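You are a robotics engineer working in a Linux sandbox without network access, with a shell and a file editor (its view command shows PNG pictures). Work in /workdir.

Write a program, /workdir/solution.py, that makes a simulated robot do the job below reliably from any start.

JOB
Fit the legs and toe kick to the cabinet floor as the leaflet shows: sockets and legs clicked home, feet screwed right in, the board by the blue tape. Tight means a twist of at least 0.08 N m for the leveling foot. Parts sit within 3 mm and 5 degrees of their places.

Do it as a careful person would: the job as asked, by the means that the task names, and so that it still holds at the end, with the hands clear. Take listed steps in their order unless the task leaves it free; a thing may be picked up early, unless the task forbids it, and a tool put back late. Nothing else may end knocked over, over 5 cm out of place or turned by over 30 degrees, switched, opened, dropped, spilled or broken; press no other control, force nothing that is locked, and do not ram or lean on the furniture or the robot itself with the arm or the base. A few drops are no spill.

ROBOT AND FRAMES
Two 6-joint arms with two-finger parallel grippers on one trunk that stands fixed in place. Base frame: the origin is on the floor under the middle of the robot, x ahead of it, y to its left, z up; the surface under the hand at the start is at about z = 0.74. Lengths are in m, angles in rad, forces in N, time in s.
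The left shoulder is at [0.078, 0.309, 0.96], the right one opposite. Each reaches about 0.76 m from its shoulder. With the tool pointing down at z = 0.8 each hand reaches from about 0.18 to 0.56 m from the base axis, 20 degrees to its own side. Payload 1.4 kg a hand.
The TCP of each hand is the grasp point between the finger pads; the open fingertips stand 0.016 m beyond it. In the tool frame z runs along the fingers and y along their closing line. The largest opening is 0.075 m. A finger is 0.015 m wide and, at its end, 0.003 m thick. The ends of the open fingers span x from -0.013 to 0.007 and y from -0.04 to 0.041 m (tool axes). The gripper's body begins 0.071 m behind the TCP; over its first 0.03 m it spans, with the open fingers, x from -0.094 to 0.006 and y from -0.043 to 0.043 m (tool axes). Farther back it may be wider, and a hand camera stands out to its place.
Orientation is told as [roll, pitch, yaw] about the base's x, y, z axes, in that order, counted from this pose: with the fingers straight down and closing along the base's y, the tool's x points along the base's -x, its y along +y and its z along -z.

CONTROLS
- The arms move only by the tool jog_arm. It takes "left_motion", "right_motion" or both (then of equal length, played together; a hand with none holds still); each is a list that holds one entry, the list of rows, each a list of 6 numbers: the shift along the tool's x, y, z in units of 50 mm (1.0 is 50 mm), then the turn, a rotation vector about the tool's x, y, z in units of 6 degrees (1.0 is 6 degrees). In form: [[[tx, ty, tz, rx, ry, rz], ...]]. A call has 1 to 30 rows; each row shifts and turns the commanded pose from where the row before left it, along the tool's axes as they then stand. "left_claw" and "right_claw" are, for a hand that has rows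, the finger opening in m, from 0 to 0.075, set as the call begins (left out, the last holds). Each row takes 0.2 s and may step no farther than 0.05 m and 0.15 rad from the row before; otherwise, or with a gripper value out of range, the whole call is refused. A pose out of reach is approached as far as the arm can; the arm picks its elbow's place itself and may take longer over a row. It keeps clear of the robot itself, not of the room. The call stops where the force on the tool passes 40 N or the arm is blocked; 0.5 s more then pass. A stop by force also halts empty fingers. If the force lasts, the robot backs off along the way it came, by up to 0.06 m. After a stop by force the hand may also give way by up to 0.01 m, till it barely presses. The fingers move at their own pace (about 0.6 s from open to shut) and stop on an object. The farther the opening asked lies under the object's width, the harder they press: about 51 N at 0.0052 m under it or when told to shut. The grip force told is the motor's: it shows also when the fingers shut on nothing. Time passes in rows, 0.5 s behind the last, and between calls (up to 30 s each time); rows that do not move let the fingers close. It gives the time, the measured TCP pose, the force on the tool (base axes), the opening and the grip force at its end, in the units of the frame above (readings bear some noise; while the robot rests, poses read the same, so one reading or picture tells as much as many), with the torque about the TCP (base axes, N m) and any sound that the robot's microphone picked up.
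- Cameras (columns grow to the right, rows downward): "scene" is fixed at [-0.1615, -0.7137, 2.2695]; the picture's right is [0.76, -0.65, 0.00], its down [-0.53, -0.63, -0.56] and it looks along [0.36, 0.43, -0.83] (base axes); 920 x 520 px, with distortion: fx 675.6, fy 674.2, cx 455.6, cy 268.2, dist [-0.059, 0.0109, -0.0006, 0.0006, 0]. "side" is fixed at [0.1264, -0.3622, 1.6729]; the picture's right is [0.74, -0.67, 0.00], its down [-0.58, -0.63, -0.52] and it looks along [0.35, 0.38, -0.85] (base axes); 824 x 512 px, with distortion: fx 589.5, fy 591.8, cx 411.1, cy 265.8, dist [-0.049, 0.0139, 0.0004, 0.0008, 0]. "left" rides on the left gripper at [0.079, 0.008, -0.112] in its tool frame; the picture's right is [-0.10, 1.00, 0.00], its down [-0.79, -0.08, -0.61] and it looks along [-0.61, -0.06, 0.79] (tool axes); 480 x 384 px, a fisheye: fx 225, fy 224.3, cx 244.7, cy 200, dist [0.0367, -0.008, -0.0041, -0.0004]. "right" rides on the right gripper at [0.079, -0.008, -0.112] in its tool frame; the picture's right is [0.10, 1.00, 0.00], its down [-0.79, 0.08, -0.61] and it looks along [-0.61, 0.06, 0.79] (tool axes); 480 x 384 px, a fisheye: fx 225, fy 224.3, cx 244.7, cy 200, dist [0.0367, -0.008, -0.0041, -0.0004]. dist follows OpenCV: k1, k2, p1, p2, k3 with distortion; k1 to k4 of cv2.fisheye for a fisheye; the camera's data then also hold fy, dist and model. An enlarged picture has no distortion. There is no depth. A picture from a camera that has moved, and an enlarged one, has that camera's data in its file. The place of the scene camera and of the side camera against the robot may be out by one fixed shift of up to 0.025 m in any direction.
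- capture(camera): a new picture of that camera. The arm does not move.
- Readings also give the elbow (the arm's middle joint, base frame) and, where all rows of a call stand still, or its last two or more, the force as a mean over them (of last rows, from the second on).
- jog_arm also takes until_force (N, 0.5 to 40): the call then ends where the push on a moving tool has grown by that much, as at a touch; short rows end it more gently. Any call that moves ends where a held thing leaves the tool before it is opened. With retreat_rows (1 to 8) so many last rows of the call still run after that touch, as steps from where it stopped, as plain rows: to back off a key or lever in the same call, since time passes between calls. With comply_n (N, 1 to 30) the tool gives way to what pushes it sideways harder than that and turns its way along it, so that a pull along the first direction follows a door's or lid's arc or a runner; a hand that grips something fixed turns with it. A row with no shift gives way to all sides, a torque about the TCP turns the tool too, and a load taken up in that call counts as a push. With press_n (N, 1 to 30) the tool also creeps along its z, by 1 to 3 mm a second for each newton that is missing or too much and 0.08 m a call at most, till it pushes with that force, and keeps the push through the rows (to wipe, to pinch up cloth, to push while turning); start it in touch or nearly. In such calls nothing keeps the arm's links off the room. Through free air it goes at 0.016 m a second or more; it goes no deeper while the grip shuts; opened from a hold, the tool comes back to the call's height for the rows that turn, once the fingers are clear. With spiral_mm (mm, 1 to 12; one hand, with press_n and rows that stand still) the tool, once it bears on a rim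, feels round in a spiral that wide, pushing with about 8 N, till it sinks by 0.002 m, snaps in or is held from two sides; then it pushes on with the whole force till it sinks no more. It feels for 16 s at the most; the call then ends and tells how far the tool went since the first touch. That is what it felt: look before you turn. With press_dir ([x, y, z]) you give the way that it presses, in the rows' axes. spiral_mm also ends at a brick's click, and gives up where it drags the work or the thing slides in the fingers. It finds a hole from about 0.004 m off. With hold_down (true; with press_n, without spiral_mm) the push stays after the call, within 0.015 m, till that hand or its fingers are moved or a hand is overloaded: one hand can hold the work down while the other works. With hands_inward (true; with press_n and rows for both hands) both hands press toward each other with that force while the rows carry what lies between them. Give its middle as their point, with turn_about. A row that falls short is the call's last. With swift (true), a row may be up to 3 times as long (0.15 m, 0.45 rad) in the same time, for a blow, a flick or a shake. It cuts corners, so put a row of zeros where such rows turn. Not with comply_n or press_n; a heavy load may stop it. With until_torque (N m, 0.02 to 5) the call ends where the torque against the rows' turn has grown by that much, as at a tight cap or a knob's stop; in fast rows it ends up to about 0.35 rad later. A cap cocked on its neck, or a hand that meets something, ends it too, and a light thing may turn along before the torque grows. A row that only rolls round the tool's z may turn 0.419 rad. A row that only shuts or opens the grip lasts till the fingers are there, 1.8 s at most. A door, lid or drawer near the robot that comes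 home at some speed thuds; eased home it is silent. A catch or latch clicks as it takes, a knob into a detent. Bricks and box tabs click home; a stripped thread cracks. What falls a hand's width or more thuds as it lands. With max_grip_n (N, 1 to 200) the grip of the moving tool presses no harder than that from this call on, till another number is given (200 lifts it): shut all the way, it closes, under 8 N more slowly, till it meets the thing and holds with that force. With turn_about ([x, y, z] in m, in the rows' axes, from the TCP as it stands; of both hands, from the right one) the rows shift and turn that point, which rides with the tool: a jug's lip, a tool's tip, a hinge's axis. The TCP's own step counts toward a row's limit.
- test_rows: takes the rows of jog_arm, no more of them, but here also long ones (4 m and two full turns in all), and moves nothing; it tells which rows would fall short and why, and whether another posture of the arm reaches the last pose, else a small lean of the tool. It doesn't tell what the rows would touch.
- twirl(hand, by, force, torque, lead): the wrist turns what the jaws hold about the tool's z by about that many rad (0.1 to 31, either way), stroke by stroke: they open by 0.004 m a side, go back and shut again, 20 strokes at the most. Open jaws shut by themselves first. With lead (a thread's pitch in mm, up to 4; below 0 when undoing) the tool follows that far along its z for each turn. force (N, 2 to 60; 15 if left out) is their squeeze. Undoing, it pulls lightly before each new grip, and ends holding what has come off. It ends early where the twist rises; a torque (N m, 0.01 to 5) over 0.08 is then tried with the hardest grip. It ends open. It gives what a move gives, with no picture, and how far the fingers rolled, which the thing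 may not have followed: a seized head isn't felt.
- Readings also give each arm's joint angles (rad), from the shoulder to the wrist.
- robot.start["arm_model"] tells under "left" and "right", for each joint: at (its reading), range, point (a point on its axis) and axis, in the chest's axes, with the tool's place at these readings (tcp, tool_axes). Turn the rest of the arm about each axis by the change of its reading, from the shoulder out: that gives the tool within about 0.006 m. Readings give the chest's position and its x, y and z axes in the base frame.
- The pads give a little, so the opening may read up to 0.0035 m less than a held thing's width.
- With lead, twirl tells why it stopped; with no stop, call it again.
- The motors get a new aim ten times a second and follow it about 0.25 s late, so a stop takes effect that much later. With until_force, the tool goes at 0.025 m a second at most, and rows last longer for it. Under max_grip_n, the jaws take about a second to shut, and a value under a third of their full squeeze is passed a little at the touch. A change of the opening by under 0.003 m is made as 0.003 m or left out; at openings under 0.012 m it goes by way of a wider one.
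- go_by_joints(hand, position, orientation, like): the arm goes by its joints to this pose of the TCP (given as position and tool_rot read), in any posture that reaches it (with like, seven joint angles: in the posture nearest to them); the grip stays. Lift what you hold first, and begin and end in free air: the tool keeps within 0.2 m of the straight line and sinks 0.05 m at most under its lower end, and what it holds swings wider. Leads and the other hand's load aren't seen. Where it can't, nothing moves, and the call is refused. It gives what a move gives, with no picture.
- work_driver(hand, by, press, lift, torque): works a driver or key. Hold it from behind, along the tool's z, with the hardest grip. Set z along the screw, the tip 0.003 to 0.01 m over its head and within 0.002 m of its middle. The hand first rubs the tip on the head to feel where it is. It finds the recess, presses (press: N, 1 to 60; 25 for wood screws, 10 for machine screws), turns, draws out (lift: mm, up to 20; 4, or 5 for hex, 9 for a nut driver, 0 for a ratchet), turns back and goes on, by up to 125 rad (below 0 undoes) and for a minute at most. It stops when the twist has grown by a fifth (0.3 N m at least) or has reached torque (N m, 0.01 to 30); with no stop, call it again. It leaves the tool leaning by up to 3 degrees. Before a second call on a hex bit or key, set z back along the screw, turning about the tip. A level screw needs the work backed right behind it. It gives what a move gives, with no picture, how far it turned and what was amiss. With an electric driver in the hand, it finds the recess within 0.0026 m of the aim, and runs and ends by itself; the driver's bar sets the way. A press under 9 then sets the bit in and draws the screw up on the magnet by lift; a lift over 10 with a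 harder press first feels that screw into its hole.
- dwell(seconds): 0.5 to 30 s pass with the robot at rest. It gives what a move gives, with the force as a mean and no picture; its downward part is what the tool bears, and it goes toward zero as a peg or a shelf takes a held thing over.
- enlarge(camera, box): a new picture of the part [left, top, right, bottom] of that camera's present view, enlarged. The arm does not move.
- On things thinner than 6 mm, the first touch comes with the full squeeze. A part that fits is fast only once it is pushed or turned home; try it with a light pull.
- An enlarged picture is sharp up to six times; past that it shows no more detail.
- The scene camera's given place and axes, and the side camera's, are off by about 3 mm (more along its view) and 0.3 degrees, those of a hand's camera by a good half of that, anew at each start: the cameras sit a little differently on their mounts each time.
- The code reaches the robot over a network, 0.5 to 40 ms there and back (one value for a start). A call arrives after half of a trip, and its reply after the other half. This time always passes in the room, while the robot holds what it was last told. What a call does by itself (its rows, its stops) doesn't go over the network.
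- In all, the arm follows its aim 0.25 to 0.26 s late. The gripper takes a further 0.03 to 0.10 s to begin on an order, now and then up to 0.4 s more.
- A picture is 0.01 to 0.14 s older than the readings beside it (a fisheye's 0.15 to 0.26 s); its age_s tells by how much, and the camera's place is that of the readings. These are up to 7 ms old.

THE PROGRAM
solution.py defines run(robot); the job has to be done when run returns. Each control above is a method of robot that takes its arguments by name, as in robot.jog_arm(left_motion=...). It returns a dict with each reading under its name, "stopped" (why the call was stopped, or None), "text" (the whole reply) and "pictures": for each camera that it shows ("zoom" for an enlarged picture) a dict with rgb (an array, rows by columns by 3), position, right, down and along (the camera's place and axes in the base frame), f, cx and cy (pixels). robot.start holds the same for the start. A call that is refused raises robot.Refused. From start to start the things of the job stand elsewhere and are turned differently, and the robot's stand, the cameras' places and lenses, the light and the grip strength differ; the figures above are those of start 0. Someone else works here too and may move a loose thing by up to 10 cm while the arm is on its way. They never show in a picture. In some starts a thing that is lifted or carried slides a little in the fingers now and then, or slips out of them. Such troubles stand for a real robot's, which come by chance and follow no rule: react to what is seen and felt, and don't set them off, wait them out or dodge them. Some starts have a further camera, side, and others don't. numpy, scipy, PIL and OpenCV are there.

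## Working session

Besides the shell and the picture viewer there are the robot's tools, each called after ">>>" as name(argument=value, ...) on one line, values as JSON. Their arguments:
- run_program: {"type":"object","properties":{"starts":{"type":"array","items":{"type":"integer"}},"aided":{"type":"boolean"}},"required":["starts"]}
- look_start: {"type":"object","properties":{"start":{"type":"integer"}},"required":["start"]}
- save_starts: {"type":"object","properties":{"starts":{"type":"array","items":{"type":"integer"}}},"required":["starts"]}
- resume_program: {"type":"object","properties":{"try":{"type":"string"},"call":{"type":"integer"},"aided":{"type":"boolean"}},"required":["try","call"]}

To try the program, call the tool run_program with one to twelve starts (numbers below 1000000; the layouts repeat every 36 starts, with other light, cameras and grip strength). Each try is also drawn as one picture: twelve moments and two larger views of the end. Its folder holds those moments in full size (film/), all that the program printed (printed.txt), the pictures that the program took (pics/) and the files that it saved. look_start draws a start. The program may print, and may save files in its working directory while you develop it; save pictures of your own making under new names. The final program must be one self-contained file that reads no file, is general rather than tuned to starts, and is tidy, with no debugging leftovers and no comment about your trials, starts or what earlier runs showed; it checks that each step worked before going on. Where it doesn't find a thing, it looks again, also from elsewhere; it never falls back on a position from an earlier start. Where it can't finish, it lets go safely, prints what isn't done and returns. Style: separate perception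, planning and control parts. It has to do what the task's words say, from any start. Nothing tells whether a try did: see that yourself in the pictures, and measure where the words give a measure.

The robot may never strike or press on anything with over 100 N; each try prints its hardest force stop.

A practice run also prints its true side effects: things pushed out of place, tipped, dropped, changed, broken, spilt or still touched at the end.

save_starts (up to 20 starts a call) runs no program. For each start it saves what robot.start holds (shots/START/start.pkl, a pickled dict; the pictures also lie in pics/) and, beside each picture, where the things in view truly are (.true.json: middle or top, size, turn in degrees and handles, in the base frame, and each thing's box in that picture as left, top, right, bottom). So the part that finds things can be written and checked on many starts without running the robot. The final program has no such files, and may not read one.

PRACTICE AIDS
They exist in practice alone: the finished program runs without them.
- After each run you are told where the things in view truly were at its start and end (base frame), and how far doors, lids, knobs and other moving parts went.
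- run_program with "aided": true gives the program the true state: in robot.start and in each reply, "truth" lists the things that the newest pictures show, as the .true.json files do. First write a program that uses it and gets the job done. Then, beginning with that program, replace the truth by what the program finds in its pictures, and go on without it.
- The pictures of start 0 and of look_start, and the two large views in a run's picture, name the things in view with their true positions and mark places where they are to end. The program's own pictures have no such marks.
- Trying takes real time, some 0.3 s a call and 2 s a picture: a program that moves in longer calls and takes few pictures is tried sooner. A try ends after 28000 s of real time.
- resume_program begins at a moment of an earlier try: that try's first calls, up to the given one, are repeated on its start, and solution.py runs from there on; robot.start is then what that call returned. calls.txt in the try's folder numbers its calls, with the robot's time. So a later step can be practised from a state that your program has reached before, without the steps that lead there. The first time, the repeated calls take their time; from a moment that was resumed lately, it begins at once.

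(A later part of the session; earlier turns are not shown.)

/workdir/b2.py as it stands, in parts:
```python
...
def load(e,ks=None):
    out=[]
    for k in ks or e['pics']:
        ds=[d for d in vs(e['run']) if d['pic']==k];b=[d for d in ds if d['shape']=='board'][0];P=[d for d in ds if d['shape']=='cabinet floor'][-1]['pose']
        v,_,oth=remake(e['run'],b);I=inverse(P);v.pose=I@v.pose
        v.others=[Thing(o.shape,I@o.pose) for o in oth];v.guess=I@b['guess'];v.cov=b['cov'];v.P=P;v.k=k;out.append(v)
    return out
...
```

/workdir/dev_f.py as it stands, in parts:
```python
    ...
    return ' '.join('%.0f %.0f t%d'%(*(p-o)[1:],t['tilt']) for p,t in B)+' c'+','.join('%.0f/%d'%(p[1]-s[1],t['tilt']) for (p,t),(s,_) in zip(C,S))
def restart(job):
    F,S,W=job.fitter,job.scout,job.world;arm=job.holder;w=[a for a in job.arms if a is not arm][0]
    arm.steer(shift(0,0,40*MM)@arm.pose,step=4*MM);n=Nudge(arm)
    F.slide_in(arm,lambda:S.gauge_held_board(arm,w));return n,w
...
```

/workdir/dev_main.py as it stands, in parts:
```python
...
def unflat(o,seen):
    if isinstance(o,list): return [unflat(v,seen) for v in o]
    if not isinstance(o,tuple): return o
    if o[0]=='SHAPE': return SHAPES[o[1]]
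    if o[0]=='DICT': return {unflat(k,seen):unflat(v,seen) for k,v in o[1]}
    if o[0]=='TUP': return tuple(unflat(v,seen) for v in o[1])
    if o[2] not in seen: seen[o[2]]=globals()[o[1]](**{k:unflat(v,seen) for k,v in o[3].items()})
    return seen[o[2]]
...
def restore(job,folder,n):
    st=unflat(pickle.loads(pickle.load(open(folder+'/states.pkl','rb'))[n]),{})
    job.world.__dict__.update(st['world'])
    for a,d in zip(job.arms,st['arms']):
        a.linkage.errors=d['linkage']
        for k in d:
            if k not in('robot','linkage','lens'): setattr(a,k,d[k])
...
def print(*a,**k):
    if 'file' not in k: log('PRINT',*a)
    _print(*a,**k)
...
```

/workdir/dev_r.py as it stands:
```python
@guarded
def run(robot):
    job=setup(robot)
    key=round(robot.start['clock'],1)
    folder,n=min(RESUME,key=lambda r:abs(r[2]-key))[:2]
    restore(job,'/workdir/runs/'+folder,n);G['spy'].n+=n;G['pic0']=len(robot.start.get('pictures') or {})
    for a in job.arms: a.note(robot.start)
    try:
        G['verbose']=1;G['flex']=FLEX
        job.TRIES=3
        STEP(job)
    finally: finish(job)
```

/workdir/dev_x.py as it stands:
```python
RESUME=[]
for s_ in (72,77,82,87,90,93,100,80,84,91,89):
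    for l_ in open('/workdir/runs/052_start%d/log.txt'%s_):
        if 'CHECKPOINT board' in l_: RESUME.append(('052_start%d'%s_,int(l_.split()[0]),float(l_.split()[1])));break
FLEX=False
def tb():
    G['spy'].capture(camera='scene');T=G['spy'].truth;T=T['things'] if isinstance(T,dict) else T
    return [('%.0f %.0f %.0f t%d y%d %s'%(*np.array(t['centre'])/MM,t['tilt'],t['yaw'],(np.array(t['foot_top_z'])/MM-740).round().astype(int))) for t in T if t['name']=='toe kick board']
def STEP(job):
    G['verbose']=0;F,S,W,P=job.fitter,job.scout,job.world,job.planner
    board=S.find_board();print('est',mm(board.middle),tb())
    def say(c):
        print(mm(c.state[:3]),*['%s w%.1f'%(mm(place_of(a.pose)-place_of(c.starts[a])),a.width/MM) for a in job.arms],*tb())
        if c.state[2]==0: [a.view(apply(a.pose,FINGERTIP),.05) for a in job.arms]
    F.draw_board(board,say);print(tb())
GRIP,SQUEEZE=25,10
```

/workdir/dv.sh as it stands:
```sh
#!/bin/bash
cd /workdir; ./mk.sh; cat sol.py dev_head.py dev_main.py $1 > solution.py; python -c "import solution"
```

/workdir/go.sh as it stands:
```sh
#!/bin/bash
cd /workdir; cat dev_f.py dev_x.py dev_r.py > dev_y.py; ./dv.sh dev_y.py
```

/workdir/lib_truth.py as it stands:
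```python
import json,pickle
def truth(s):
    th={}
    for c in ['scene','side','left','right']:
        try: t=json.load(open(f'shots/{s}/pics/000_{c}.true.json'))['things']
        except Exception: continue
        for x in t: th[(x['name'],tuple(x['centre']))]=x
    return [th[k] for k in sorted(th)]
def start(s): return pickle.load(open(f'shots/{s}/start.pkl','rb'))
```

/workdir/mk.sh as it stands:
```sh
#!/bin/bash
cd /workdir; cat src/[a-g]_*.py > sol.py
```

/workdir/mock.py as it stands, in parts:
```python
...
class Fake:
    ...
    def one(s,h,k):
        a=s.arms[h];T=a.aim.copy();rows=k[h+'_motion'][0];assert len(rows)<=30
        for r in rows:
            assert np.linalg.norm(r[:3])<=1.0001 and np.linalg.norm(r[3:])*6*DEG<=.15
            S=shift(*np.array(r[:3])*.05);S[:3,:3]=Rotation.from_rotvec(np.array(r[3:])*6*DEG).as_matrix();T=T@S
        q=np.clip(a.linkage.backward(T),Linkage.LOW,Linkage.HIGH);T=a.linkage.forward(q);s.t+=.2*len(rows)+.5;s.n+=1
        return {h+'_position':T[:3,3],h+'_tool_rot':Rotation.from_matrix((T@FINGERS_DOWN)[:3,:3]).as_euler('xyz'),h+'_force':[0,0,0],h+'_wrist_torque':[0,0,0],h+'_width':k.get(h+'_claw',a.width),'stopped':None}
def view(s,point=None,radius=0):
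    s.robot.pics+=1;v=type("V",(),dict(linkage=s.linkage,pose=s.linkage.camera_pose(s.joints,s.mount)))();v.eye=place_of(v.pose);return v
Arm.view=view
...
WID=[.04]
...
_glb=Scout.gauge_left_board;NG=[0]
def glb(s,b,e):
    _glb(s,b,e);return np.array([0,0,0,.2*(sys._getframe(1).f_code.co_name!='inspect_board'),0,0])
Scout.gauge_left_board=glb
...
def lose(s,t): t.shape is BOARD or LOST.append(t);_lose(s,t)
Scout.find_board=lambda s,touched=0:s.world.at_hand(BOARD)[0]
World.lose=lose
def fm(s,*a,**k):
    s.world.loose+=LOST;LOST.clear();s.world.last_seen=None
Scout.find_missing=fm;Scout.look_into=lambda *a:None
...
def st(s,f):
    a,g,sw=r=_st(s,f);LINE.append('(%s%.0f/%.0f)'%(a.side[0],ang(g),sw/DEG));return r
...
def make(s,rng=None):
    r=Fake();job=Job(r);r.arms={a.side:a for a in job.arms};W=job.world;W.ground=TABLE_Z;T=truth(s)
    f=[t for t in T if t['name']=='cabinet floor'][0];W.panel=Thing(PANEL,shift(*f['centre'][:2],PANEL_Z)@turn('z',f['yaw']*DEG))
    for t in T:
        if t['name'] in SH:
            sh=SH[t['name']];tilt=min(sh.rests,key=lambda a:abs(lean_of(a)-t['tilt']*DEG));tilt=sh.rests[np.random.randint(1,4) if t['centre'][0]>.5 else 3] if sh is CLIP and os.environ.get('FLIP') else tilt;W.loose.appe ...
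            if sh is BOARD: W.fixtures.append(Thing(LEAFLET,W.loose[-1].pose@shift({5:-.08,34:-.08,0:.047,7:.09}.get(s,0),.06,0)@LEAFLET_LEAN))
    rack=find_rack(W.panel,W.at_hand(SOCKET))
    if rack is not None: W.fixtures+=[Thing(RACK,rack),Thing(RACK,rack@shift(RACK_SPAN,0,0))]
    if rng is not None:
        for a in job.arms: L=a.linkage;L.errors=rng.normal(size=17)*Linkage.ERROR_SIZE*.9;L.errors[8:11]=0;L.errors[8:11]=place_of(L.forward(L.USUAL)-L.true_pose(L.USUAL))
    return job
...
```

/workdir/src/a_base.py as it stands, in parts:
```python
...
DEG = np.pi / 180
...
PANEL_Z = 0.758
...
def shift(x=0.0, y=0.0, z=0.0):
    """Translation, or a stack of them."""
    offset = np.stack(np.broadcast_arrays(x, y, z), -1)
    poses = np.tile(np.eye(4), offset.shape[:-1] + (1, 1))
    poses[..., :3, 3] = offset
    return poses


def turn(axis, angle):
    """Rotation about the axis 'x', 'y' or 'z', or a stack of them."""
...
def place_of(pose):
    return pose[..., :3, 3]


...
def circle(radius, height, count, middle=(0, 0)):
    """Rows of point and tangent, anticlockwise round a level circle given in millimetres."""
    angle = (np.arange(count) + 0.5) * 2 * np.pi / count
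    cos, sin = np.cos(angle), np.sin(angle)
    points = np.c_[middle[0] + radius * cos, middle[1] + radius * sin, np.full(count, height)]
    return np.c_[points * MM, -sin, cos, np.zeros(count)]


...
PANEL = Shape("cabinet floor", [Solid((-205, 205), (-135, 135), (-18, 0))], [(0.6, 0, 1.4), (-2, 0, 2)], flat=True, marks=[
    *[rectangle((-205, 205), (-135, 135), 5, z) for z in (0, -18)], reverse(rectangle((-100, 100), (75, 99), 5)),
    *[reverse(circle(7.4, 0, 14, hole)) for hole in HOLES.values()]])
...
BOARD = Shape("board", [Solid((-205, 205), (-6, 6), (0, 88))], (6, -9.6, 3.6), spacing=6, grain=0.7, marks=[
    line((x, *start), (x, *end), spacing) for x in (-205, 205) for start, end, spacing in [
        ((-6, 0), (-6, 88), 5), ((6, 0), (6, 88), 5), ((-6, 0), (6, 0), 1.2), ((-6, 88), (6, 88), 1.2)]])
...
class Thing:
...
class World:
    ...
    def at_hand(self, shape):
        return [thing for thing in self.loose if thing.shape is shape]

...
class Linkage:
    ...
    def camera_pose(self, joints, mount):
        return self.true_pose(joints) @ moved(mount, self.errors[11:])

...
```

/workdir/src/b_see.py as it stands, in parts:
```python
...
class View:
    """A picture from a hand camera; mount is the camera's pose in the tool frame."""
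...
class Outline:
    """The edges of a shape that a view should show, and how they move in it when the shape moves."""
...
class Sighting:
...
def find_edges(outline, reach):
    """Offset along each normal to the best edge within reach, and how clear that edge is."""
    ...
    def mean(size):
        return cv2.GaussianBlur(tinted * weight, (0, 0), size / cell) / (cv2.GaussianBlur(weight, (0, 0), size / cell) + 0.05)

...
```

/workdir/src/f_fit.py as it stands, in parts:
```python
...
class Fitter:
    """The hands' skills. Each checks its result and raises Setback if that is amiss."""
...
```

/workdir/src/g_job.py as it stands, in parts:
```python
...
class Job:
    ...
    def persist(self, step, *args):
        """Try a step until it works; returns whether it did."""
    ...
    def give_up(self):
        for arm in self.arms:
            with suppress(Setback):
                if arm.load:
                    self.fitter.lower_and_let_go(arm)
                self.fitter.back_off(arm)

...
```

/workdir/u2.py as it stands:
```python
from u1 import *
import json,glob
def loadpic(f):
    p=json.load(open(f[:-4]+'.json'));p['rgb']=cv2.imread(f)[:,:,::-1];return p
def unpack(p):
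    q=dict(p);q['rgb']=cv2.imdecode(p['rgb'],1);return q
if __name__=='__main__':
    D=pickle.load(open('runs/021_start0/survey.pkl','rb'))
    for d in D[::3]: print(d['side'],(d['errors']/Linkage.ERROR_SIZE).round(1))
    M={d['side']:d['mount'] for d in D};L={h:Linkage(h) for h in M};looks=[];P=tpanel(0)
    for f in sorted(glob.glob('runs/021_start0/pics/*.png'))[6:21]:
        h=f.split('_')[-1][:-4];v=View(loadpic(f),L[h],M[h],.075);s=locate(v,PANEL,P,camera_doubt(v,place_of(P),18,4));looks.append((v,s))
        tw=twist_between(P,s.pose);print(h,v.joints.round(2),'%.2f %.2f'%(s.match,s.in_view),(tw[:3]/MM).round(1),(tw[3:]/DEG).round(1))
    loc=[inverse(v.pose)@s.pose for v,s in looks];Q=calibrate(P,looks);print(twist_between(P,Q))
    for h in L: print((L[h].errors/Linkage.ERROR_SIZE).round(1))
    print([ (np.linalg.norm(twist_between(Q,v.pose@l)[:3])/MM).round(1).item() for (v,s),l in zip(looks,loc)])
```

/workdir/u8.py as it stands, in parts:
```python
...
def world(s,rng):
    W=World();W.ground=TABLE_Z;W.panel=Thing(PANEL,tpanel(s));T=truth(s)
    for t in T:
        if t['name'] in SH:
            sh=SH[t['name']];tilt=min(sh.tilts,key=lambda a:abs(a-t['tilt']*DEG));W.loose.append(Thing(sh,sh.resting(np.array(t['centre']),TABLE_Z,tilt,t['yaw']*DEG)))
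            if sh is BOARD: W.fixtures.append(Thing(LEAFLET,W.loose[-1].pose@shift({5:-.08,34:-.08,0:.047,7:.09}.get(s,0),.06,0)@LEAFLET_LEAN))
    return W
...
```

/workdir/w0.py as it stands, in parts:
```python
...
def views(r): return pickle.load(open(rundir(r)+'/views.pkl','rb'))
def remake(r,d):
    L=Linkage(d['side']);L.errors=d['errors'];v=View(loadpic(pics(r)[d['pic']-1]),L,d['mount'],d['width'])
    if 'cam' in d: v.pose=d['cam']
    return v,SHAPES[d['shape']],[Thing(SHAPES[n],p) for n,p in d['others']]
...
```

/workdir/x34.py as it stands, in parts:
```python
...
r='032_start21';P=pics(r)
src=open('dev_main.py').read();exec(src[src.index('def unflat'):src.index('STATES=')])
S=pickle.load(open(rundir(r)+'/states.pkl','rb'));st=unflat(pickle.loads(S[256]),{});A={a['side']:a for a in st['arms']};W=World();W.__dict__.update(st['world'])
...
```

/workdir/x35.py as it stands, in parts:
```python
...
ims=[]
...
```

```bash
cd /workdir && python - <<'E'
import re
s=open('mock.py').read()
s=s.replace("""def glb(s,b,e):
    _glb(s,b,e);return""","""def glb(s,a,b,all_round=False):
    _glb(s,a,b,all_round);return""")
s=s.replace("""W.panel=Thing(PANEL,shift(*f['centre'][:2],PANEL_Z)@turn('z',f['yaw']*DEG))""","""W.panel=Thing(PANEL,shift(*f['centre'][:2],PANEL_Z)@turn('z',f['yaw']*DEG));W.panel_origin=place_of(W.panel.pose)""")
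s=s.replace("""    s.robot.pics+=1;v=type("V",(),dict(linkage=s.linkage,pose=s.linkage.camera_pose(s.joints,s.mount)))();v.eye=place_of(v.pose);return v""","""    s.robot.pics+=1;v=type("V",(),dict(linkage=s.linkage,pose=s.linkage.camera_pose(s.joints,s.mount),eye=View.eye))();return v""")
s=s.replace("Scout.find_board=lambda s,touched=0:s.world.at_hand(BOARD)[0]","Scout.find_board=lambda s,touched=0:s.world.at_hand(BOARD)[0]\n_db=Fitter.draw_board\ndef db(s,*a): WID[0]=.012;return _db(s,*a)\nFitter.draw_board=db")
s=s.replace("k.get(h+'_claw',a.width)","(WID[0] if k.get(h+'_claw')==0 and 'max_grip_n' in k else k.get(h+'_claw',a.width))")
open('mock.py','w').write(s)
s=open('dev_main.py').read()
s=s.replace("""    job.world.__dict__.update(st['world'])
""","""    job.world.__dict__.update(st['world'])
    if job.world.panel_origin is None and job.world.panel:
        first=unflat(pickle.loads(sorted(pickle.load(open(folder+'/states.pkl','rb')).items())[0][1]),{});job.world.panel_origin=place_of(first['world']['panel'].pose)
""")
open('dev_main.py','w').write(s)
s=open('dev_x.py').read()
i=s.index('def STEP')
s=s[:i]+"""def STEP(job):
    G['verbose']=1;job.TRIES=4
    job.persist(job.fit_board)
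    if not job.persist(job.withdraw): job.give_up()
    print(tb())
"""
open('dev_x.py','w').write(s)
open('dev_f.py','w').write(open('dev_f.py').read().split('def restart')[0])
E
./mk.sh; (OMP_NUM_THREADS=1 python mock.py "[15,8,0,7]" > m0.txt 2>&1 & OMP_NUM_THREADS=1 python mock.py "[12,19,5,2]" > m1.txt 2>&1; wait); cat m0.txt m1.txt
```

```text
15 fit 15 n587 t1288 Pulll20/38 Bl x-2 p20 sk24 ln2 Bdraw <<Setback: the fingers slid off the board's ends.>> Bl x-0 p10 sk24 ln3 60s
8 fit 15 n598 t1305 Bl x0 p10 sk12 ln1 Pulll10/26 Bdraw <<Setback: the fingers slid off the board's ends.>> Bl x0 p10 sk12 ln0 52s
0 fit 15 n591 t1283 Pulll20/19 RAKE-legl40/70 Bl x-2 p20 sk26 ln1 Bdraw <<Setback: the fingers slid off the board's ends.>> Bl x-2 p20 sk26 ln1 72s
7 fit 15 n583 t1267 RAKE-clipl54/30 RAKE-clipl40/30 RAKE-clipl40/30 Bl x1 p10 sk0 ln0 127s
12 fit 15 n619 t1353 Bl x0 p10 sk12 ln1 Pulll15/12 Bdraw <<Setback: the fingers slid off the board's ends.>> Bl x0 p10 sk12 ln0 83s
19 fit 15 n592 t1287 Bl x-2 p20 sk20 ln0 Bdraw <<Setback: the fingers slid off the board's ends.>> Bl x-32 p20 sk20 ln0 62s
5 fit 15 n633 t1376 Pulll20/16 Bl x-2 p20 sk26 ln1 Bdraw <<Setback: the fingers slid off the board's ends.>> Bl x-2 p20 sk26 ln1 122s
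2 fit 15 n547 t1189 Bl x0 p20 sk2 ln0 57s
```

```bash
cd /workdir && ./go.sh
```

```text
(no output)
```

>>> resume_program(try="052_start87", call=231, aided=true)

```text
start 87: the program ran to its end; ended at 850 s after 253 calls; force stops 0; side effects: none; picture: runs/056_start87/film.png
truly, at the start (base frame, m): cabinet floor middle [0.496, 0.189, 0.749], turned -91.0 degrees; toe kick clip middle [0.454, -0.182, 0.755], turned 163.0 degrees; toe kick clip middle [0.458, -0.296, 0.755], turned -93.0 degrees; toe kick board middle [0.668, 0.17, 0.784], turned -90.0 degrees; leg socket middle [0.373, 0.438, 0.763], turned -90.0 degrees; cabinet leg middle [0.369, 0.509, 0.756], turned 4.0 degrees; leveling foot middle [0.364, -0.132, 0.759], turned 102.0 degrees; leg socket middle [0.458, 0.438, 0.763], turned -90.0 degrees; cabinet leg middle [0.497, 0.501, 0.78], turned -112.0 degrees; leveling foot middle [0.457, -0.098, 0.759], turned -90.0 degrees; leg socket middle [0.543, 0.438, 0.763], turned -90.0 degrees; cabinet leg middle [0.648, 0.503, 0.756], turned 170.0 degrees; leveling foot middle [0.571, -0.172, 0.759], turned 90.0 degrees; leg socket middle [0.628, 0.438, 0.763], turned -90.0 degrees; cabinet leg middle [0.566, 0.515, 0.756], turned -76.0 degrees; leveling foot middle [0.646, -0.242, 0.759], turned -113.0 degrees
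truly, at the end (base frame, m): cabinet floor middle [0.461, 0.19, 0.749], turned -91.0 degrees; toe kick clip middle [0.555, 0.342, 0.778], turned -91.0 degrees; toe kick clip middle [0.547, 0.033, 0.778], turned -91.0 degrees; toe kick board middle [0.578, 0.187, 0.81], turned -92.0 degrees; leg socket middle [0.543, 0.343, 0.767], turned -7.0 degrees; cabinet leg middle [0.369, 0.509, 0.756], turned 4.0 degrees; leveling foot middle [0.364, -0.132, 0.759], turned 102.0 degrees; leg socket middle [0.535, 0.033, 0.767], turned -134.0 degrees; cabinet leg middle [0.497, 0.501, 0.78], turned -112.0 degrees; leveling foot middle [0.457, -0.098, 0.759], turned -90.0 degrees; leg socket middle [0.543, 0.438, 0.763], turned -90.0 degrees; cabinet leg middle [0.648, 0.503, 0.756], turned 170.0 degrees; leveling foot middle [0.571, -0.172, 0.759], turned 90.0 degrees; leg socket middle [0.628, 0.438, 0.763], turned -90.0 degrees; cabinet leg middle [0.566, 0.515, 0.756], turned -76.0 degrees; leveling foot middle [0.646, -0.242, 0.759], turned -113.0 degrees
Setback: the fingers slid off the board's ends.
Setback: the board in the hand can't be made out.
['578 187 810 t2 y-92 [ 26 115]']
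t 850 n 484 fitted 13
```

```bash
cd /workdir && cat lg.sh; grep -v "      see" runs/056_start87/log.txt | cut -c1-210
```

```text
#!/bin/bash
# lg.sh run from to [see]
f=$(ls -d /workdir/runs/$1*|head -1)/log.txt
if [ -z "$4" ]; then awk -v a=$2 -v b=$3 '$1>=a && $1<=b' $f | grep -v -e " see " -e "CHECKP" -e back_off; else awk -v a=$2 -v b=$3 '$1>=a && $1<=b' $f; fi | sed -E 's/^ *([0-9]+) +[0-9.]+ +/\1 /; s/the force on the tool changed.*\| None/force/; s/^([0-9]+) ! .*(force)/\1 !\2/; s/ +/ /g; s/F\[ /F[/' | sed -E "s/socket\(/s(/g; s/leg\(/l(/g; s/foot\(/f(/g; s/clip\(/c(/g; s/cabinet floor/panel/; s/height_of_load/hgt/" | cut -c1-150
 233  352.6 CHECKPOINT board
 233  352.6 find_board
 237  364.9     find_board > [14.4 200.8 -18.2][0.1 0.0 1.2] T:board[15.5 200.3 26.0] t0 y1
 237  364.9 take_board left board@[672.0 169.9 783.8]/0 c20.0 lean20 al20 final
 242  373.4     close_in > [-0.1 0.2 -1.1][0.2 0.4 0.1]
 243  377.1     grip > w 18.9
 247  382.4 pull_panel left
 254  394.8       ! 7 (left hand): the force on the tool changed by as much as w | None 
 258  404.2 check_panel
 260  410.6     check_panel > [461.7 187.8 758.5]-91.7
 260  410.6 find_board
 262  412.7     find_board > [15.6 208.6 -18.2][0.1 -0.0 1.4] T:board[17.4 208.3 26.0] t0 y1
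 262  412.7 draw_board board@[671.5 170.6 783.8]/0 10
 269  426.8     close_in > [0.7 1.0 0.3][0.1 0.4 0.2]
 278  441.6     close_in > [-1.0 1.3 0.5][0.0 0.2 0.5]
 279  445.1     grip > w 24.8
 281  448.6     go > [0.0 0.0 0.0] [('[-0.1 -1.1 1.4]', 0.0), ('[-1.9 3.3 0.4]', 24.6)]
 282  452.8     go > [0.0 0.0 28.0] [('[5.4 -7.6 34.0]', 0.0), ('[-8.4 11.3 28.8]', 29.7)]
 283  454.8     go > [0.0 0.0 28.0] [('[3.2 -1.7 34.0]', 0.0), ('[-4.9 6.4 29.3]', 30.8)]
 287  461.9 PRINT Setback: the fingers slid off the board's ends.
 287  461.9 back_off left
 289  463.4 back_off right
 291  464.9 check_panel
 295  478.5     check_panel > [461.7 188.1 758.4]-91.7
 295  478.5 CHECKPOINT board
 295  478.5 find_board
 299  492.8     post_watcher > [398.8 5.8 322.3]
 301  492.8     find_board > [20.6 208.5 -18.1][0.6 -0.1 1.2] T:board[22.4 207.4 26.0] t0 y1
 301  492.8 take_board left board@[670.5 164.3 783.9]/1 c16.4 lean20 al20 final
 309  509.9     close_in > [0.6 0.3 -1.2][0.2 0.0 0.1]
 310  513.3     grip > w 18.9
 314  519.1 find_board
 318  528.6     post_watcher > [397.0 5.2 324.7]
 320  528.6     find_board > [20.9 209.0 -18.2][0.6 -0.1 1.2] T:board[22.4 208.4 26.0] t0 y1
 320  528.6 draw_board board@[670.5 162.3 783.8]/1 11
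 326  547.5     close_in > [0.8 -0.8 -0.0][-0.3 0.4 0.2]
 333  561.0     close_in > [-0.4 1.7 -0.5][-0.1 0.2 -0.0]
 334  565.3     grip > w 21.9
 336  569.3     go > [0.0 0.0 0.0] [('[-0.2 -1.7 1.5]', 0.0), ('[-1.2 2.2 0.5]', 21.6)]
 337  573.0     go > [0.0 0.0 28.0] [('[2.8 -2.0 29.5]', 0.0), ('[-1.5 2.0 26.4]', 21.3)]
 338  575.6     go > [-43.8 0.4 27.3] [('[-41.6 -0.7 28.4]', 0.0), ('[-47.2 2.9 23.3]', 21.1)]
 339  579.5     go > [-43.8 0.4 -2.7] [('[-42.3 0.3 -0.3]', 0.0), ('[-49.1 3.4 -0.6]', 21.1)]
 340  581.4     go > [-43.8 0.4 -2.7] [('[-40.6 1.3 1.2]', 0.0), ('[-44.5 2.1 -1.0]', 21.9)]
 344  589.6 find_board
 349  611.1     post_watcher > [399.6 5.7 323.9]
 351  611.1     find_board > [18.5 164.5 -18.0][0.7 0.0 0.2] T:board[20.2 163.4 26.0] t0 y0
 351  611.1 take_board left board@[626.1 165.5 784.0]/1 c12.1 lean20 al20 final
 361  630.1     close_in > [-0.2 -0.5 0.8][-0.1 -0.2 -0.2]
 362  634.4     grip > w 11.9
 365  637.3     grip > w 11.6
 368  642.3 insert_board left
 371  648.8     post_watcher > [412.4 -125.9 268.7]
 374  651.1     post_watcher > [398.7 7.6 322.0]
 376  651.1 PRINT Setback: the board in the hand can't be made out.
 376  651.1 back_off left
 378  654.0 back_off right
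 380  655.4 check_panel
 382  657.8     check_panel > [462.9 189.0 758.6]-91.7
 382  657.8 CHECKPOINT board
 382  657.8 insert_board left
 386  669.5     post_watcher > [411.0 -123.6 269.0]
 389  671.7     post_watcher > [398.1 6.4 322.4]
 391  671.7     gauge_held_board > [-5.3 8.5 48.5][9.5 1.9 -0.1] F[-3.  0. -3.] T:board[-2.0 117.0 101.0] t9 y0
 396  679.6     gauge_held_board > [-6.6 8.6 49.9][9.9 2.5 -0.1] F[-1.  0. -2.] T:board[-3.0 117.0 100.0] t9 y0
 399  684.1     gauge_held_board > [-0.1 -3.0 31.6][3.4 0.7 -0.1] F[ 3. -0. -3.] T:board[2.1 111.1 83.0] t3 y-1
 400  687.2     go > 12.7/0N d 11.7 off[1.3 -0.0 0.1][-0.0 -0.2 -0.0] F[ 0. -0. -2.] T[ 0.05  0.02 -0.01]
 401  689.5     go > 32.7/0N d 29.6 off[0.6 0.5 0.0][-0.0 -0.2 0.1] F[-2. -0. -0.] T[0.31 0.08 0.03]
 402  691.0     go > 29.6/5N d 29.5 off[1.3 0.3 0.1][-0.0 -0.3 0.0] F[-4. -1.  3.] T[ 0.35  0.04 -0.02]
 403  692.4     go > 29.5/8N d 29.9 off[1.4 0.8 0.1][0.3 -0.4 -0.1] F[ 3. -0.  8.] T[0.41 0.09 0.06]
 404  693.5     go > 29.9/8N d 30.0 off[1.3 0.7 0.1][0.3 -0.4 -0.1] F[ 4. -0.  8.] T[0.4  0.06 0.01]
 409  696.6     gauge_held_board > [-0.6 1.4 3.5][3.6 0.7 -0.0] F[-2. -0. -4.] T:board[2.0 114.1 55.0] t3 y0
 417  710.0     gauge_left_board > [1.7 6.5 -0.9][-9.1 0.1 -0.1] T:board[2.9 122.1 51.0] t10 y0
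 417  710.0 regrip_board left
 419  717.2     grip > w 11.9
 420  718.7     grip > w 11.6
 423  720.1     gauge_held_board > [-0.6 -0.4 -1.0][0.1 0.6 0.1] F[-3.  0. -2.] T:board[2.0 115.1 53.0] t0 y0
 431  733.3     gauge_left_board > [-0.1 6.4 -0.7][-8.9 0.0 -0.1] T:board[0.9 122.0 51.0] t10 y0
 437  753.1     post_watcher > [119.0 -317.6 333.4]
 440  756.6     post_watcher > [399.3 6.2 320.8]
 442  756.6     gauge_left_board > [-1.1 6.5 -1.3][-8.7 0.0 -0.0] T:board[0.9 122.0 51.0] t10 y0
 442  756.6 square_clips 3.0000
 472  831.1     post_watcher > [118.5 -318.0 332.9]
 475  834.5     post_watcher > [400.8 6.9 322.8]
 477  834.5     gauge_left_board > [-1.2 1.8 -0.5][-1.6 0.0 -0.1] T:board[1.0 117.0 52.0] t2 y-1
 477  834.5 back_off left
 480  843.2 back_off right
 484  850.1 PRINT ['578 187 810 t2 y-92 [ 26 115]']
 484  850.1 CHECKPOINT end
```

```bash
cd /workdir && grep -v "      see" runs/055_start87/log.txt | cut -c1-210; grep "      see" runs/056_start87/log.txt | cut -c1-150 | awk '$1>=262 && $1<=376'; ls runs/056_start87/ runs/056_start87/film
```

```text
 233  352.6 find_board
 237  364.9     find_board > [14.5 200.8 -18.2][0.2 0.0 1.3] T:board[15.5 200.3 26.0] t0 y1
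 238  364.9 PRINT est [670.3 169.3 783.8] ['668 170 784 t0 y-90 [ 0 88]']
 238  364.9 draw_board board@[670.3 169.3 783.8]/0
 244  374.4     close_in > [-1.0 -0.9 -1.3][-0.2 0.1 -0.1]
 248  384.3     close_in > [0.8 0.6 0.7][0.0 0.5 -0.0]
 249  387.9     grip > w 24.3
 251  391.4     go > [0.0 0.0 0.0] [('[0.2 -1.5 1.5]', 0.0), ('[-2.2 3.1 0.7]', 24.3)]
 252  391.4 PRINT [0.0 0.0 0.0] [0.2 -1.5 1.5] w0.0 [-2.2 3.1 0.7] w24.3 668 172 784 t0 y-90 [ 0 88]
 255  393.8     go > [0.0 0.0 14.0] [('[1.1 -0.9 14.3]', 0.0), ('[-1.3 3.9 16.0]', 24.0)]
 256  393.8 PRINT [0.0 0.0 14.0] [1.1 -0.9 14.3] w0.0 [-1.3 3.9 16.0] w24.0 669 172 797 t1 y-90 [ 11 104]
 257  396.2     go > [0.0 0.0 28.0] [('[3.4 -0.8 29.5]', 0.0), ('[-1.7 4.2 27.3]', 24.0)]
 258  396.2 PRINT [0.0 0.0 28.0] [3.4 -0.8 29.5] w0.0 [-1.7 4.2 27.3] w24.0 670 173 810 t0 y-91 [ 26 114]
 259  398.8     go > [-43.2 0.3 27.5] [('[-38.9 0.6 29.9]', 0.0), ('[-48.6 5.2 26.1]', 23.2)]
 260  398.8 PRINT [-43.2 0.3 27.5] [-38.9 0.6 29.9] w0.0 [-48.6 5.2 26.1] w23.2 625 174 810 t1 y-91 [ 26 115]
 261  402.8     go > [-43.2 0.3 -2.5] [('[-39.1 0.8 1.8]', 0.0), ('[-49.7 4.8 -0.5]', 23.2)]
 262  402.8 PRINT [-43.2 0.3 -2.5] [-39.1 0.8 1.8] w0.0 [-49.7 4.8 -0.5] w23.2 624 174 784 t2 y-92 [ 0 88]
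 263  404.8     go > [-43.2 0.3 -2.5] [('[-39.1 0.9 1.6]', 0.0), ('[-45.8 1.7 -1.2]', 21.9)]
 268  412.5 PRINT ['632 174 784 t0 y-94 [ 0 88]']
 268  412.5 CHECKPOINT end
 262  412.7       see #10 cabinet floor m0.99 d0.99 v0.49 [1.6 2.6 0.4][-0.0 0.1 0.5]
 262  412.7       see #10 board m0.88 d0.88 v0.96 [4.6 -1.0 -0.2][0.1 -0.0 1.4]
 265  422.1       see #11 cabinet floor m1.00 d1.00 v0.09 [-0.9 1.4 -0.2][0.1 -0.1 -0.5]
 267  425.1       see #12 cabinet floor m1.00 d1.00 v0.09 [-0.8 -0.2 -0.2][-0.0 -0.1 -0.0]
 269  426.8       see #13 cabinet floor m1.00 d1.00 v0.09 [-0.1 -0.4 -0.3][-0.0 -0.1 -0.1]
 272  434.8       see #14 cabinet floor m0.94 d0.91 v0.36 [-0.4 -1.5 -1.4][-0.3 0.0 0.4]
 274  437.6       see #15 cabinet floor m0.87 d0.79 v0.23 [-0.5 2.1 -0.9][0.2 -0.2 0.1]
 276  439.6       see #16 cabinet floor m0.83 d0.74 v0.21 [0.5 -2.5 1.1][-0.1 0.1 -0.3]
 278  441.6       see #17 cabinet floor m0.92 d0.81 v0.23 [1.7 -0.4 -0.3][0.0 -0.0 -0.1]
 295  478.5       see #18 cabinet floor m1.00 d1.00 v0.74 [-1.1 -0.8 0.4][-0.2 0.1 0.0]
 297  480.6       see #19 cabinet floor m0.99 d0.99 v0.49 [1.5 1.6 0.6][-0.1 0.1 0.4]
 297  480.6       see #19 board m0.83 d0.83 v0.97 [6.0 -1.9 -0.1][0.1 -0.0 1.3]
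 297  480.6       see #19 board m0.20 d0.20 v0.78 [3.3 4.6 0.2][-5.6 0.0 -0.0]
 297  480.6       see #19 board m0.18 d0.16 v0.91 [63.1 16.6 -0.1][0.1 0.0 0.4]
 297  480.6       see #19 board m0.83 d0.83 v0.97 [20.8 8.0 -0.1][0.1 -0.0 1.3]
 297  480.6       see #19 board m0.83 d0.83 v0.97 [20.8 47.8 -0.0][0.1 -0.0 1.4]
 297  480.6       see #19 board m0.83 d0.83 v0.97 [20.8 -41.8 -0.2][0.1 -0.0 1.3]
 297  480.6       see #19 board m0.83 d0.83 v0.97 [20.8 -91.6 -0.3][0.1 -0.0 1.3]
 297  480.6       see #19 board m0.83 d0.83 v0.97 [100.5 8.0 -0.1][0.1 -0.0 1.3]
 297  480.6       see #19 board m0.83 d0.83 v0.96 [100.6 47.8 -0.0][0.1 -0.0 1.3]
 297  480.6       see #19 board m0.84 d0.84 v0.97 [100.5 -41.8 -0.2][0.1 -0.0 1.2]
 297  480.6       see #19 board m0.84 d0.84 v0.97 [100.5 -91.6 -0.3][0.1 -0.1 1.2]
 297  480.6       see #19 board m0.83 d0.83 v0.97 [-59.0 7.9 -0.1][0.1 0.0 1.4]
 297  480.6       see #19 board m0.84 d0.84 v0.97 [-58.9 47.8 -0.0][0.1 0.0 1.4]
 297  480.6       see #19 board m0.83 d0.83 v0.97 [-59.0 -41.8 -0.2][0.1 0.0 1.4]
 297  480.6       see #19 board m0.83 d0.83 v0.97 [-59.0 -91.6 -0.3][0.1 -0.0 1.3]
 297  480.6       see #19 board m0.84 d0.84 v0.96 [22.8 55.2 -5.5][1.2 0.8 2.4]
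 297  480.6       see #19 board m0.82 d0.82 v0.97 [21.4 17.2 -7.2][0.7 0.2 1.7]
 300  492.8       see #21 cabinet floor m0.95 d0.91 v0.71 [-0.7 -0.6 -1.7][-0.1 0.0 -0.2]
 301  492.8       see #22 cabinet floor m1.00 d1.00 v0.49 [-0.2 -0.2 0.6][-0.1 0.1 -0.0]
 301  492.8       see #21 #22 board m0.82 d0.81 v0.98 [-0.3 0.0 -0.0][0.5 -0.1 -0.1]
 305  506.1       see #23 cabinet floor m1.00 d1.00 v0.32 [0.3 -0.2 2.2][-0.4 -0.1 -0.1]
 307  508.3       see #24 cabinet floor m1.00 d1.00 v0.30 [-0.3 1.2 -0.8][-0.0 -0.1 0.0]
 309  509.9       see #25 cabinet floor m1.00 d1.00 v0.29 [0.1 -0.1 0.2][-0.1 -0.0 0.0]
 316  523.1       see #26 cabinet floor m1.00 d1.00 v0.49 [-0.6 -1.8 0.7][-0.2 0.1 -0.2]
 316  523.1       see #26 board m0.88 d0.88 v0.97 [0.5 0.2 -0.1][0.2 -0.0 1.3]
 319  528.6       see #28 cabinet floor m0.95 d0.90 v0.71 [-0.7 0.5 -2.2][-0.2 -0.0 0.2]
 320  528.6       see #29 cabinet floor m1.00 d1.00 v0.49 [0.0 -0.0 0.7][-0.1 0.1 0.1]
 320  528.6       see #28 #29 board m0.79 d0.78 v0.99 [-0.2 -0.2 -0.1][0.5 -0.1 -0.1]
 324  544.4       see #30 cabinet floor m1.00 d1.00 v0.10 [-0.5 2.2 -0.1][0.1 -0.0 -0.2]
 326  547.5       see #31 cabinet floor m1.00 d1.00 v0.09 [-0.5 -0.0 -0.4][-0.0 -0.1 -0.0]
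 329  556.1       see #32 cabinet floor m0.96 d0.91 v0.38 [-0.6 -1.3 -1.7][-0.3 -0.1 0.3]
 331  559.0       see #33 cabinet floor m0.98 d0.87 v0.27 [0.6 -1.3 -0.2][-0.1 -0.0 -0.1]
 333  561.0       see #34 cabinet floor m0.96 d0.85 v0.27 [0.8 -1.1 -0.1][-0.0 -0.0 -0.1]
 347  600.1       see #35 cabinet floor m1.00 d1.00 v0.49 [0.4 0.9 0.7][-0.1 0.1 0.2]
 347  600.1       see #35 board m0.85 d0.85 v0.80 [-2.8 -1.3 -0.2][0.2 0.0 0.2]
 347  600.1       see #35 board m0.50 d0.50 v0.84 [-10.9 5.0 0.4][-6.1 -0.0 0.0]
 347  600.1       see #35 board m0.16 d0.13 v0.87 [67.1 17.0 -0.0][0.0 -0.0 0.1]
 347  600.1       see #35 board m0.85 d0.85 v0.80 [18.9 -35.8 -0.3][0.2 0.0 0.2]
 347  600.1       see #35 board m0.85 d0.85 v0.80 [19.0 4.0 -0.2][0.2 0.0 0.2]
 347  600.1       see #35 board m0.85 d0.85 v0.80 [18.9 -85.6 -0.4][0.2 -0.0 0.2]
 347  600.1       see #35 board m0.11 d0.11 v0.85 [3.9 16.4 0.0][0.0 0.0 -3.8]
 347  600.1       see #35 board m0.82 d0.82 v0.80 [98.5 -35.8 -0.2][0.2 -0.0 0.1]
 347  600.1       see #35 board m0.83 d0.83 v0.80 [98.4 3.9 -0.1][0.2 -0.0 0.1]
 347  600.1       see #35 board m0.83 d0.83 v0.80 [98.5 -85.6 -0.3][0.2 -0.0 0.1]
 347  600.1       see #35 board m0.16 d0.16 v0.89 [-19.9 57.4 0.4][0.1 0.1 -13.0]
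 347  600.1       see #35 board m0.85 d0.85 v0.80 [-60.6 -35.8 -0.3][0.2 0.0 0.3]
 347  600.1       see #35 board m0.85 d0.85 v0.80 [-60.6 4.0 -0.2][0.2 0.0 0.3]
 347  600.1       see #35 board m0.85 d0.85 v0.80 [-60.5 -85.5 -0.4][0.2 0.0 0.2]
 347  600.1       see #35 board m0.10 d0.10 v0.82 [2.7 6.2 0.0][-0.0 -0.0 1.6]
 347  600.1       see #35 board m0.84 d0.84 v0.80 [20.1 13.3 -7.2][1.1 0.6 0.8]
 347  600.1       see #35 board m0.86 d0.86 v0.80 [19.4 -25.8 -7.9][1.1 0.2 0.4]
 350  611.1       see #37 cabinet floor m0.93 d0.91 v0.70 [-0.3 0.9 -2.1][-0.1 -0.0 0.1]
 351  611.1       see #38 cabinet floor m1.00 d1.00 v0.48 [0.0 0.2 0.7][-0.1 0.1 -0.0]
 351  611.1       see #37 #38 board m0.75 d0.72 v0.91 [-0.5 -0.1 0.2][0.5 -0.0 -0.0]
 355  624.2       see #39 cabinet floor m1.00 d1.00 v0.27 [0.7 0.7 1.1][-0.2 -0.2 0.1]
 357  626.7       see #40 cabinet floor m1.00 d1.00 v0.24 [-0.6 0.9 -0.2][-0.1 0.0 0.0]
 359  628.3       see #41 cabinet floor m1.00 d1.00 v0.23 [0.3 -0.3 0.3][-0.0 0.0 -0.1]
 361  630.1       see #42 cabinet floor m1.00 d1.00 v0.23 [-0.4 -0.4 0.1][-0.0 0.0 -0.1]
 372  648.8       see #44 cabinet floor m0.99 d0.91 v0.71 [0.4 -0.5 -1.8][-0.3 -0.1 0.1]
 375  651.1       see #46 cabinet floor m0.95 d0.92 v0.71 [-1.8 0.5 -2.2][-0.2 -0.1 0.3]
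 376  651.1       see #47 cabinet floor m1.00 d1.00 v0.34 [1.0 -0.6 1.3][-0.3 0.0 0.1]
 376  651.1       see #44 #46 #47 board m0.58 d0.58 v0.60 [-0.3 0.3 -2.1][0.4 0.9 -0.0]
runs/056_start87/:
calls.pkl
calls.txt
film
film.png
log.txt
pics
printed.txt
solution.py
states.pkl
views.pkl

runs/056_start87/film:
00_353s.png
01_392s.png
02_413s.png
03_458s.png
04_519s.png
05_548s.png
06_611s.png
07_644s.png
08_717s.png
09_797s.png
10_843s.png
11_850s.png
```

```bash
cd /workdir && grep "      see" runs/056_start87/log.txt | cut -c1-150 | awk '$1>=376' | grep board; cat w0.py | sed -n 11,40p; python w0.py 056_start87 "[44,46,47]" 3 520
```

```text
 376  651.1       see #44 #46 #47 board m0.58 d0.58 v0.60 [-0.3 0.3 -2.1][0.4 0.9 -0.0]
 391  671.7       see #50 #52 #53 board m0.63 d0.60 v0.60 [-0.7 0.2 -2.5][0.4 0.7 -0.0]
 396  679.6       see #54 #55 board m0.56 d0.56 v0.49 [-0.1 -0.4 0.3][0.4 0.4 -0.1]
 396  679.6       see #54 #55 board m0.60 d0.60 v0.49 [0.2 -0.7 1.7][0.4 0.7 -0.1]
 399  684.1       see #56 #57 board m0.76 d0.67 v0.44 [-0.4 -0.7 -0.2][0.5 0.2 -0.1]
 409  696.6       see #58 #59 board m0.84 d0.72 v0.41 [-0.8 -0.6 -0.5][0.4 0.1 -0.2]
 417  710.0       see #60 #61 board m0.72 d0.60 v0.50 [1.9 4.3 -0.3][-6.7 0.1 -0.1]
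 417  710.0       see #60 #61 board m0.74 d0.62 v0.50 [1.7 -0.9 -0.3][-0.1 0.1 -0.1]
 423  720.1       see #62 #63 board m0.84 d0.67 v0.43 [1.0 -0.2 -0.1][0.5 0.3 -0.1]
 431  733.3       see #64 #65 board m0.64 d0.54 v0.50 [0.2 4.3 -0.2][-6.6 0.0 -0.1]
 431  733.3       see #64 #65 board m0.67 d0.58 v0.50 [-0.1 -1.0 -0.2][0.1 0.0 -0.1]
 442  756.6       see #68 #70 #71 board m0.72 d0.69 v0.85 [-1.0 4.1 -0.8][-6.1 0.0 -0.0]
 442  756.6       see #68 #70 #71 board m0.76 d0.71 v0.85 [-1.1 -0.9 -0.8][0.3 0.0 -0.0]
 477  834.5       see #78 #80 #81 board m0.77 d0.70 v0.84 [-1.2 -0.5 -0.1][0.7 0.0 -0.1]
 477  834.5       see #78 #80 #81 board m0.79 d0.72 v0.84 [-1.2 -5.6 0.1][7.4 0.0 -0.1]
def show(r,ks,n=3,name='a',size=400):
    V=views(r);ims=[]
    for k in ks:
        ds=[d for d in V if d['pic']==k]
        if ds:
            X=[(remake(r,d),d) for d in ds];v=X[0][0][0];im=draw(v,[(x[1],d['pose'],x[2]) for x,d in X],size/v.size[1])
        else: im=cv2.imread(pics(r)[k-1]);im=cv2.resize(im,None,fx=size/im.shape[0],fy=size/im.shape[0],interpolation=cv2.INTER_AREA)
        cv2.putText(im,str(k),(5,20),0,.7,(0,0,255),2);ims.append(im)
    sheet(ims,n,name)
if __name__=='__main__':
    import sys;show(sys.argv[1],eval(sys.argv[2]),*map(eval,sys.argv[3:4]),size=int(sys.argv[4]) if len(sys.argv)>4 else 400)
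```

View /workdir/v/a.png

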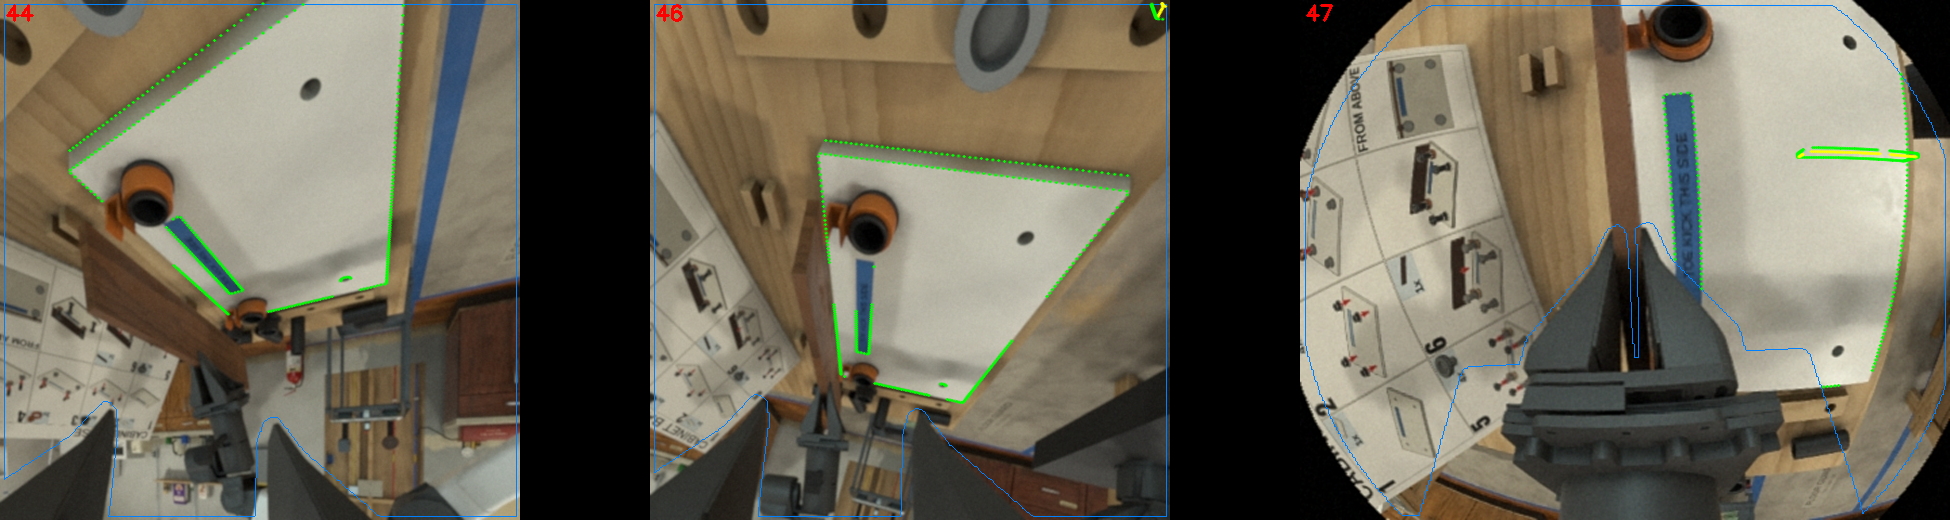

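```bash
cd /workdir && sed -n 1,4p w0.py; grep -n "def draw" -A14 devlib.py | head -40
```

```text
from u2 import *
import os
SHAPES={s.name:s for s in (CLIP_RING,CLIP_CHANNEL,PANEL,SOCKET,LEG,FOOT,CLIP,BOARD,LEAFLET,RACK,ROBOT_BEAM,HAND,LINK)}
def rundir(r): return sorted(glob.glob('/workdir/runs/%s*'%r),key=len)[0]
```

```bash
cd /workdir && grep -n "def draw" -A14 u2.py u1.py | head -30; cat > w7.py <<'E'
# python w7.py RUN "[pics]" size : board edges, hits green, misses red
from w0 import *
import sys
r=sys.argv[1];V=views(r);ims=[];size=int(sys.argv[3])
for k in eval(sys.argv[2]):
    d=[d for d in V if d['pic']==k and d['shape']=='board'][-1];v,sh,oth=remake(r,d)
    o=Outline(v,sh,d['pose'],oth);grain=max(.6,sh.grain*o.scale);off,clear=find_edges(o,round(2*grain)+1);hit=(np.abs(off/grain)<1.6)&(clear>.4)
    lo,hi=o.pixels.min(0)-25,o.pixels.max(0)+25;c=(lo+hi)/2;h=(hi-lo).max()/2;s=size/(2*h)
    M=np.array([[s,0,s*(h-c[0])],[0,s,s*(h-c[1])]]);im=cv2.warpAffine(v.rgb[...,::-1].astype(np.uint8),M,(size,size),flags=cv2.INTER_CUBIC)
    for p,a,b,cl in zip(o.pixels,hit,o.border,clear): cv2.circle(im,tuple((M@[*p,1]).round().astype(int).tolist()),1+int(b),(0,255,0) if a else (0,0,255) if cl<.4 else (0,255,255),-1)
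    print(k,'border',hit[o.border].mean().round(2),o.border.sum(),'all',hit.mean().round(2),len(hit));ims.append(im)
cv2.imwrite('v/a.png',np.hstack(ims))
E
python w7.py 056_start87 "[44,46,47]" 600
```

```text
u1.py:11:def draw(v,items,k=1):
u1.py-12-    im=cv2.resize(v.rgb[:,:,::-1].astype(np.uint8),None,fx=k,fy=k,interpolation=cv2.INTER_CUBIC)
u1.py-13-    cs,_=cv2.findContours(cv2.resize((v.open>0).astype(np.uint8),None,fx=k,fy=k,interpolation=cv2.INTER_NEAREST),cv2.RETR_LIST,cv2.CHAIN_APPROX_NONE);cv2.drawContours(im,cs,-1,(255,128,0),1)
u1.py-14-    for sh,T,oth in items:
u1.py-15-        o=Outline(v,sh,T,oth)
u1.py-16-        for u,b in zip(o.pixels,o.border): cv2.circle(im,tuple((((u+.5)*k-.5)*16).astype(int).tolist()),14,(0,255,0) if b else (0,255,255),-1,cv2.LINE_AA,4)
u1.py-17-    return im
u1.py-18-def sheet(ims,n,name):
u1.py-19-    h=max(i.shape[0] for i in ims);w=max(i.shape[1] for i in ims)
u1.py-20-    ims=[cv2.copyMakeBorder(i,0,h-i.shape[0],0,w-i.shape[1],0) for i in ims];ims+=[ims[0]*0]*(-len(ims)%n)
u1.py-21-    cv2.imwrite('/workdir/v/'+name+'.png',np.vstack([np.hstack(ims[i:i+n]) for i in range(0,len(ims),n)]))
u1.py-22-def tpanel(s):
u1.py-23-    f=[t for t in truth(s) if t['name']=='cabinet floor'][0];return shift(*f['centre'][:2],PANEL_Z)@turn('z',f['yaw']*DEG)
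u1.py-24-if __name__=='__main__':
u1.py-25-    L=pickle.load(open('runs/007_start4/log.pkl','rb'));ims=[]
44 border 0.66 166 all 0.66 263
46 border 0.42 169 all 0.48 252
47 border 0.68 62 all 0.68 62
```

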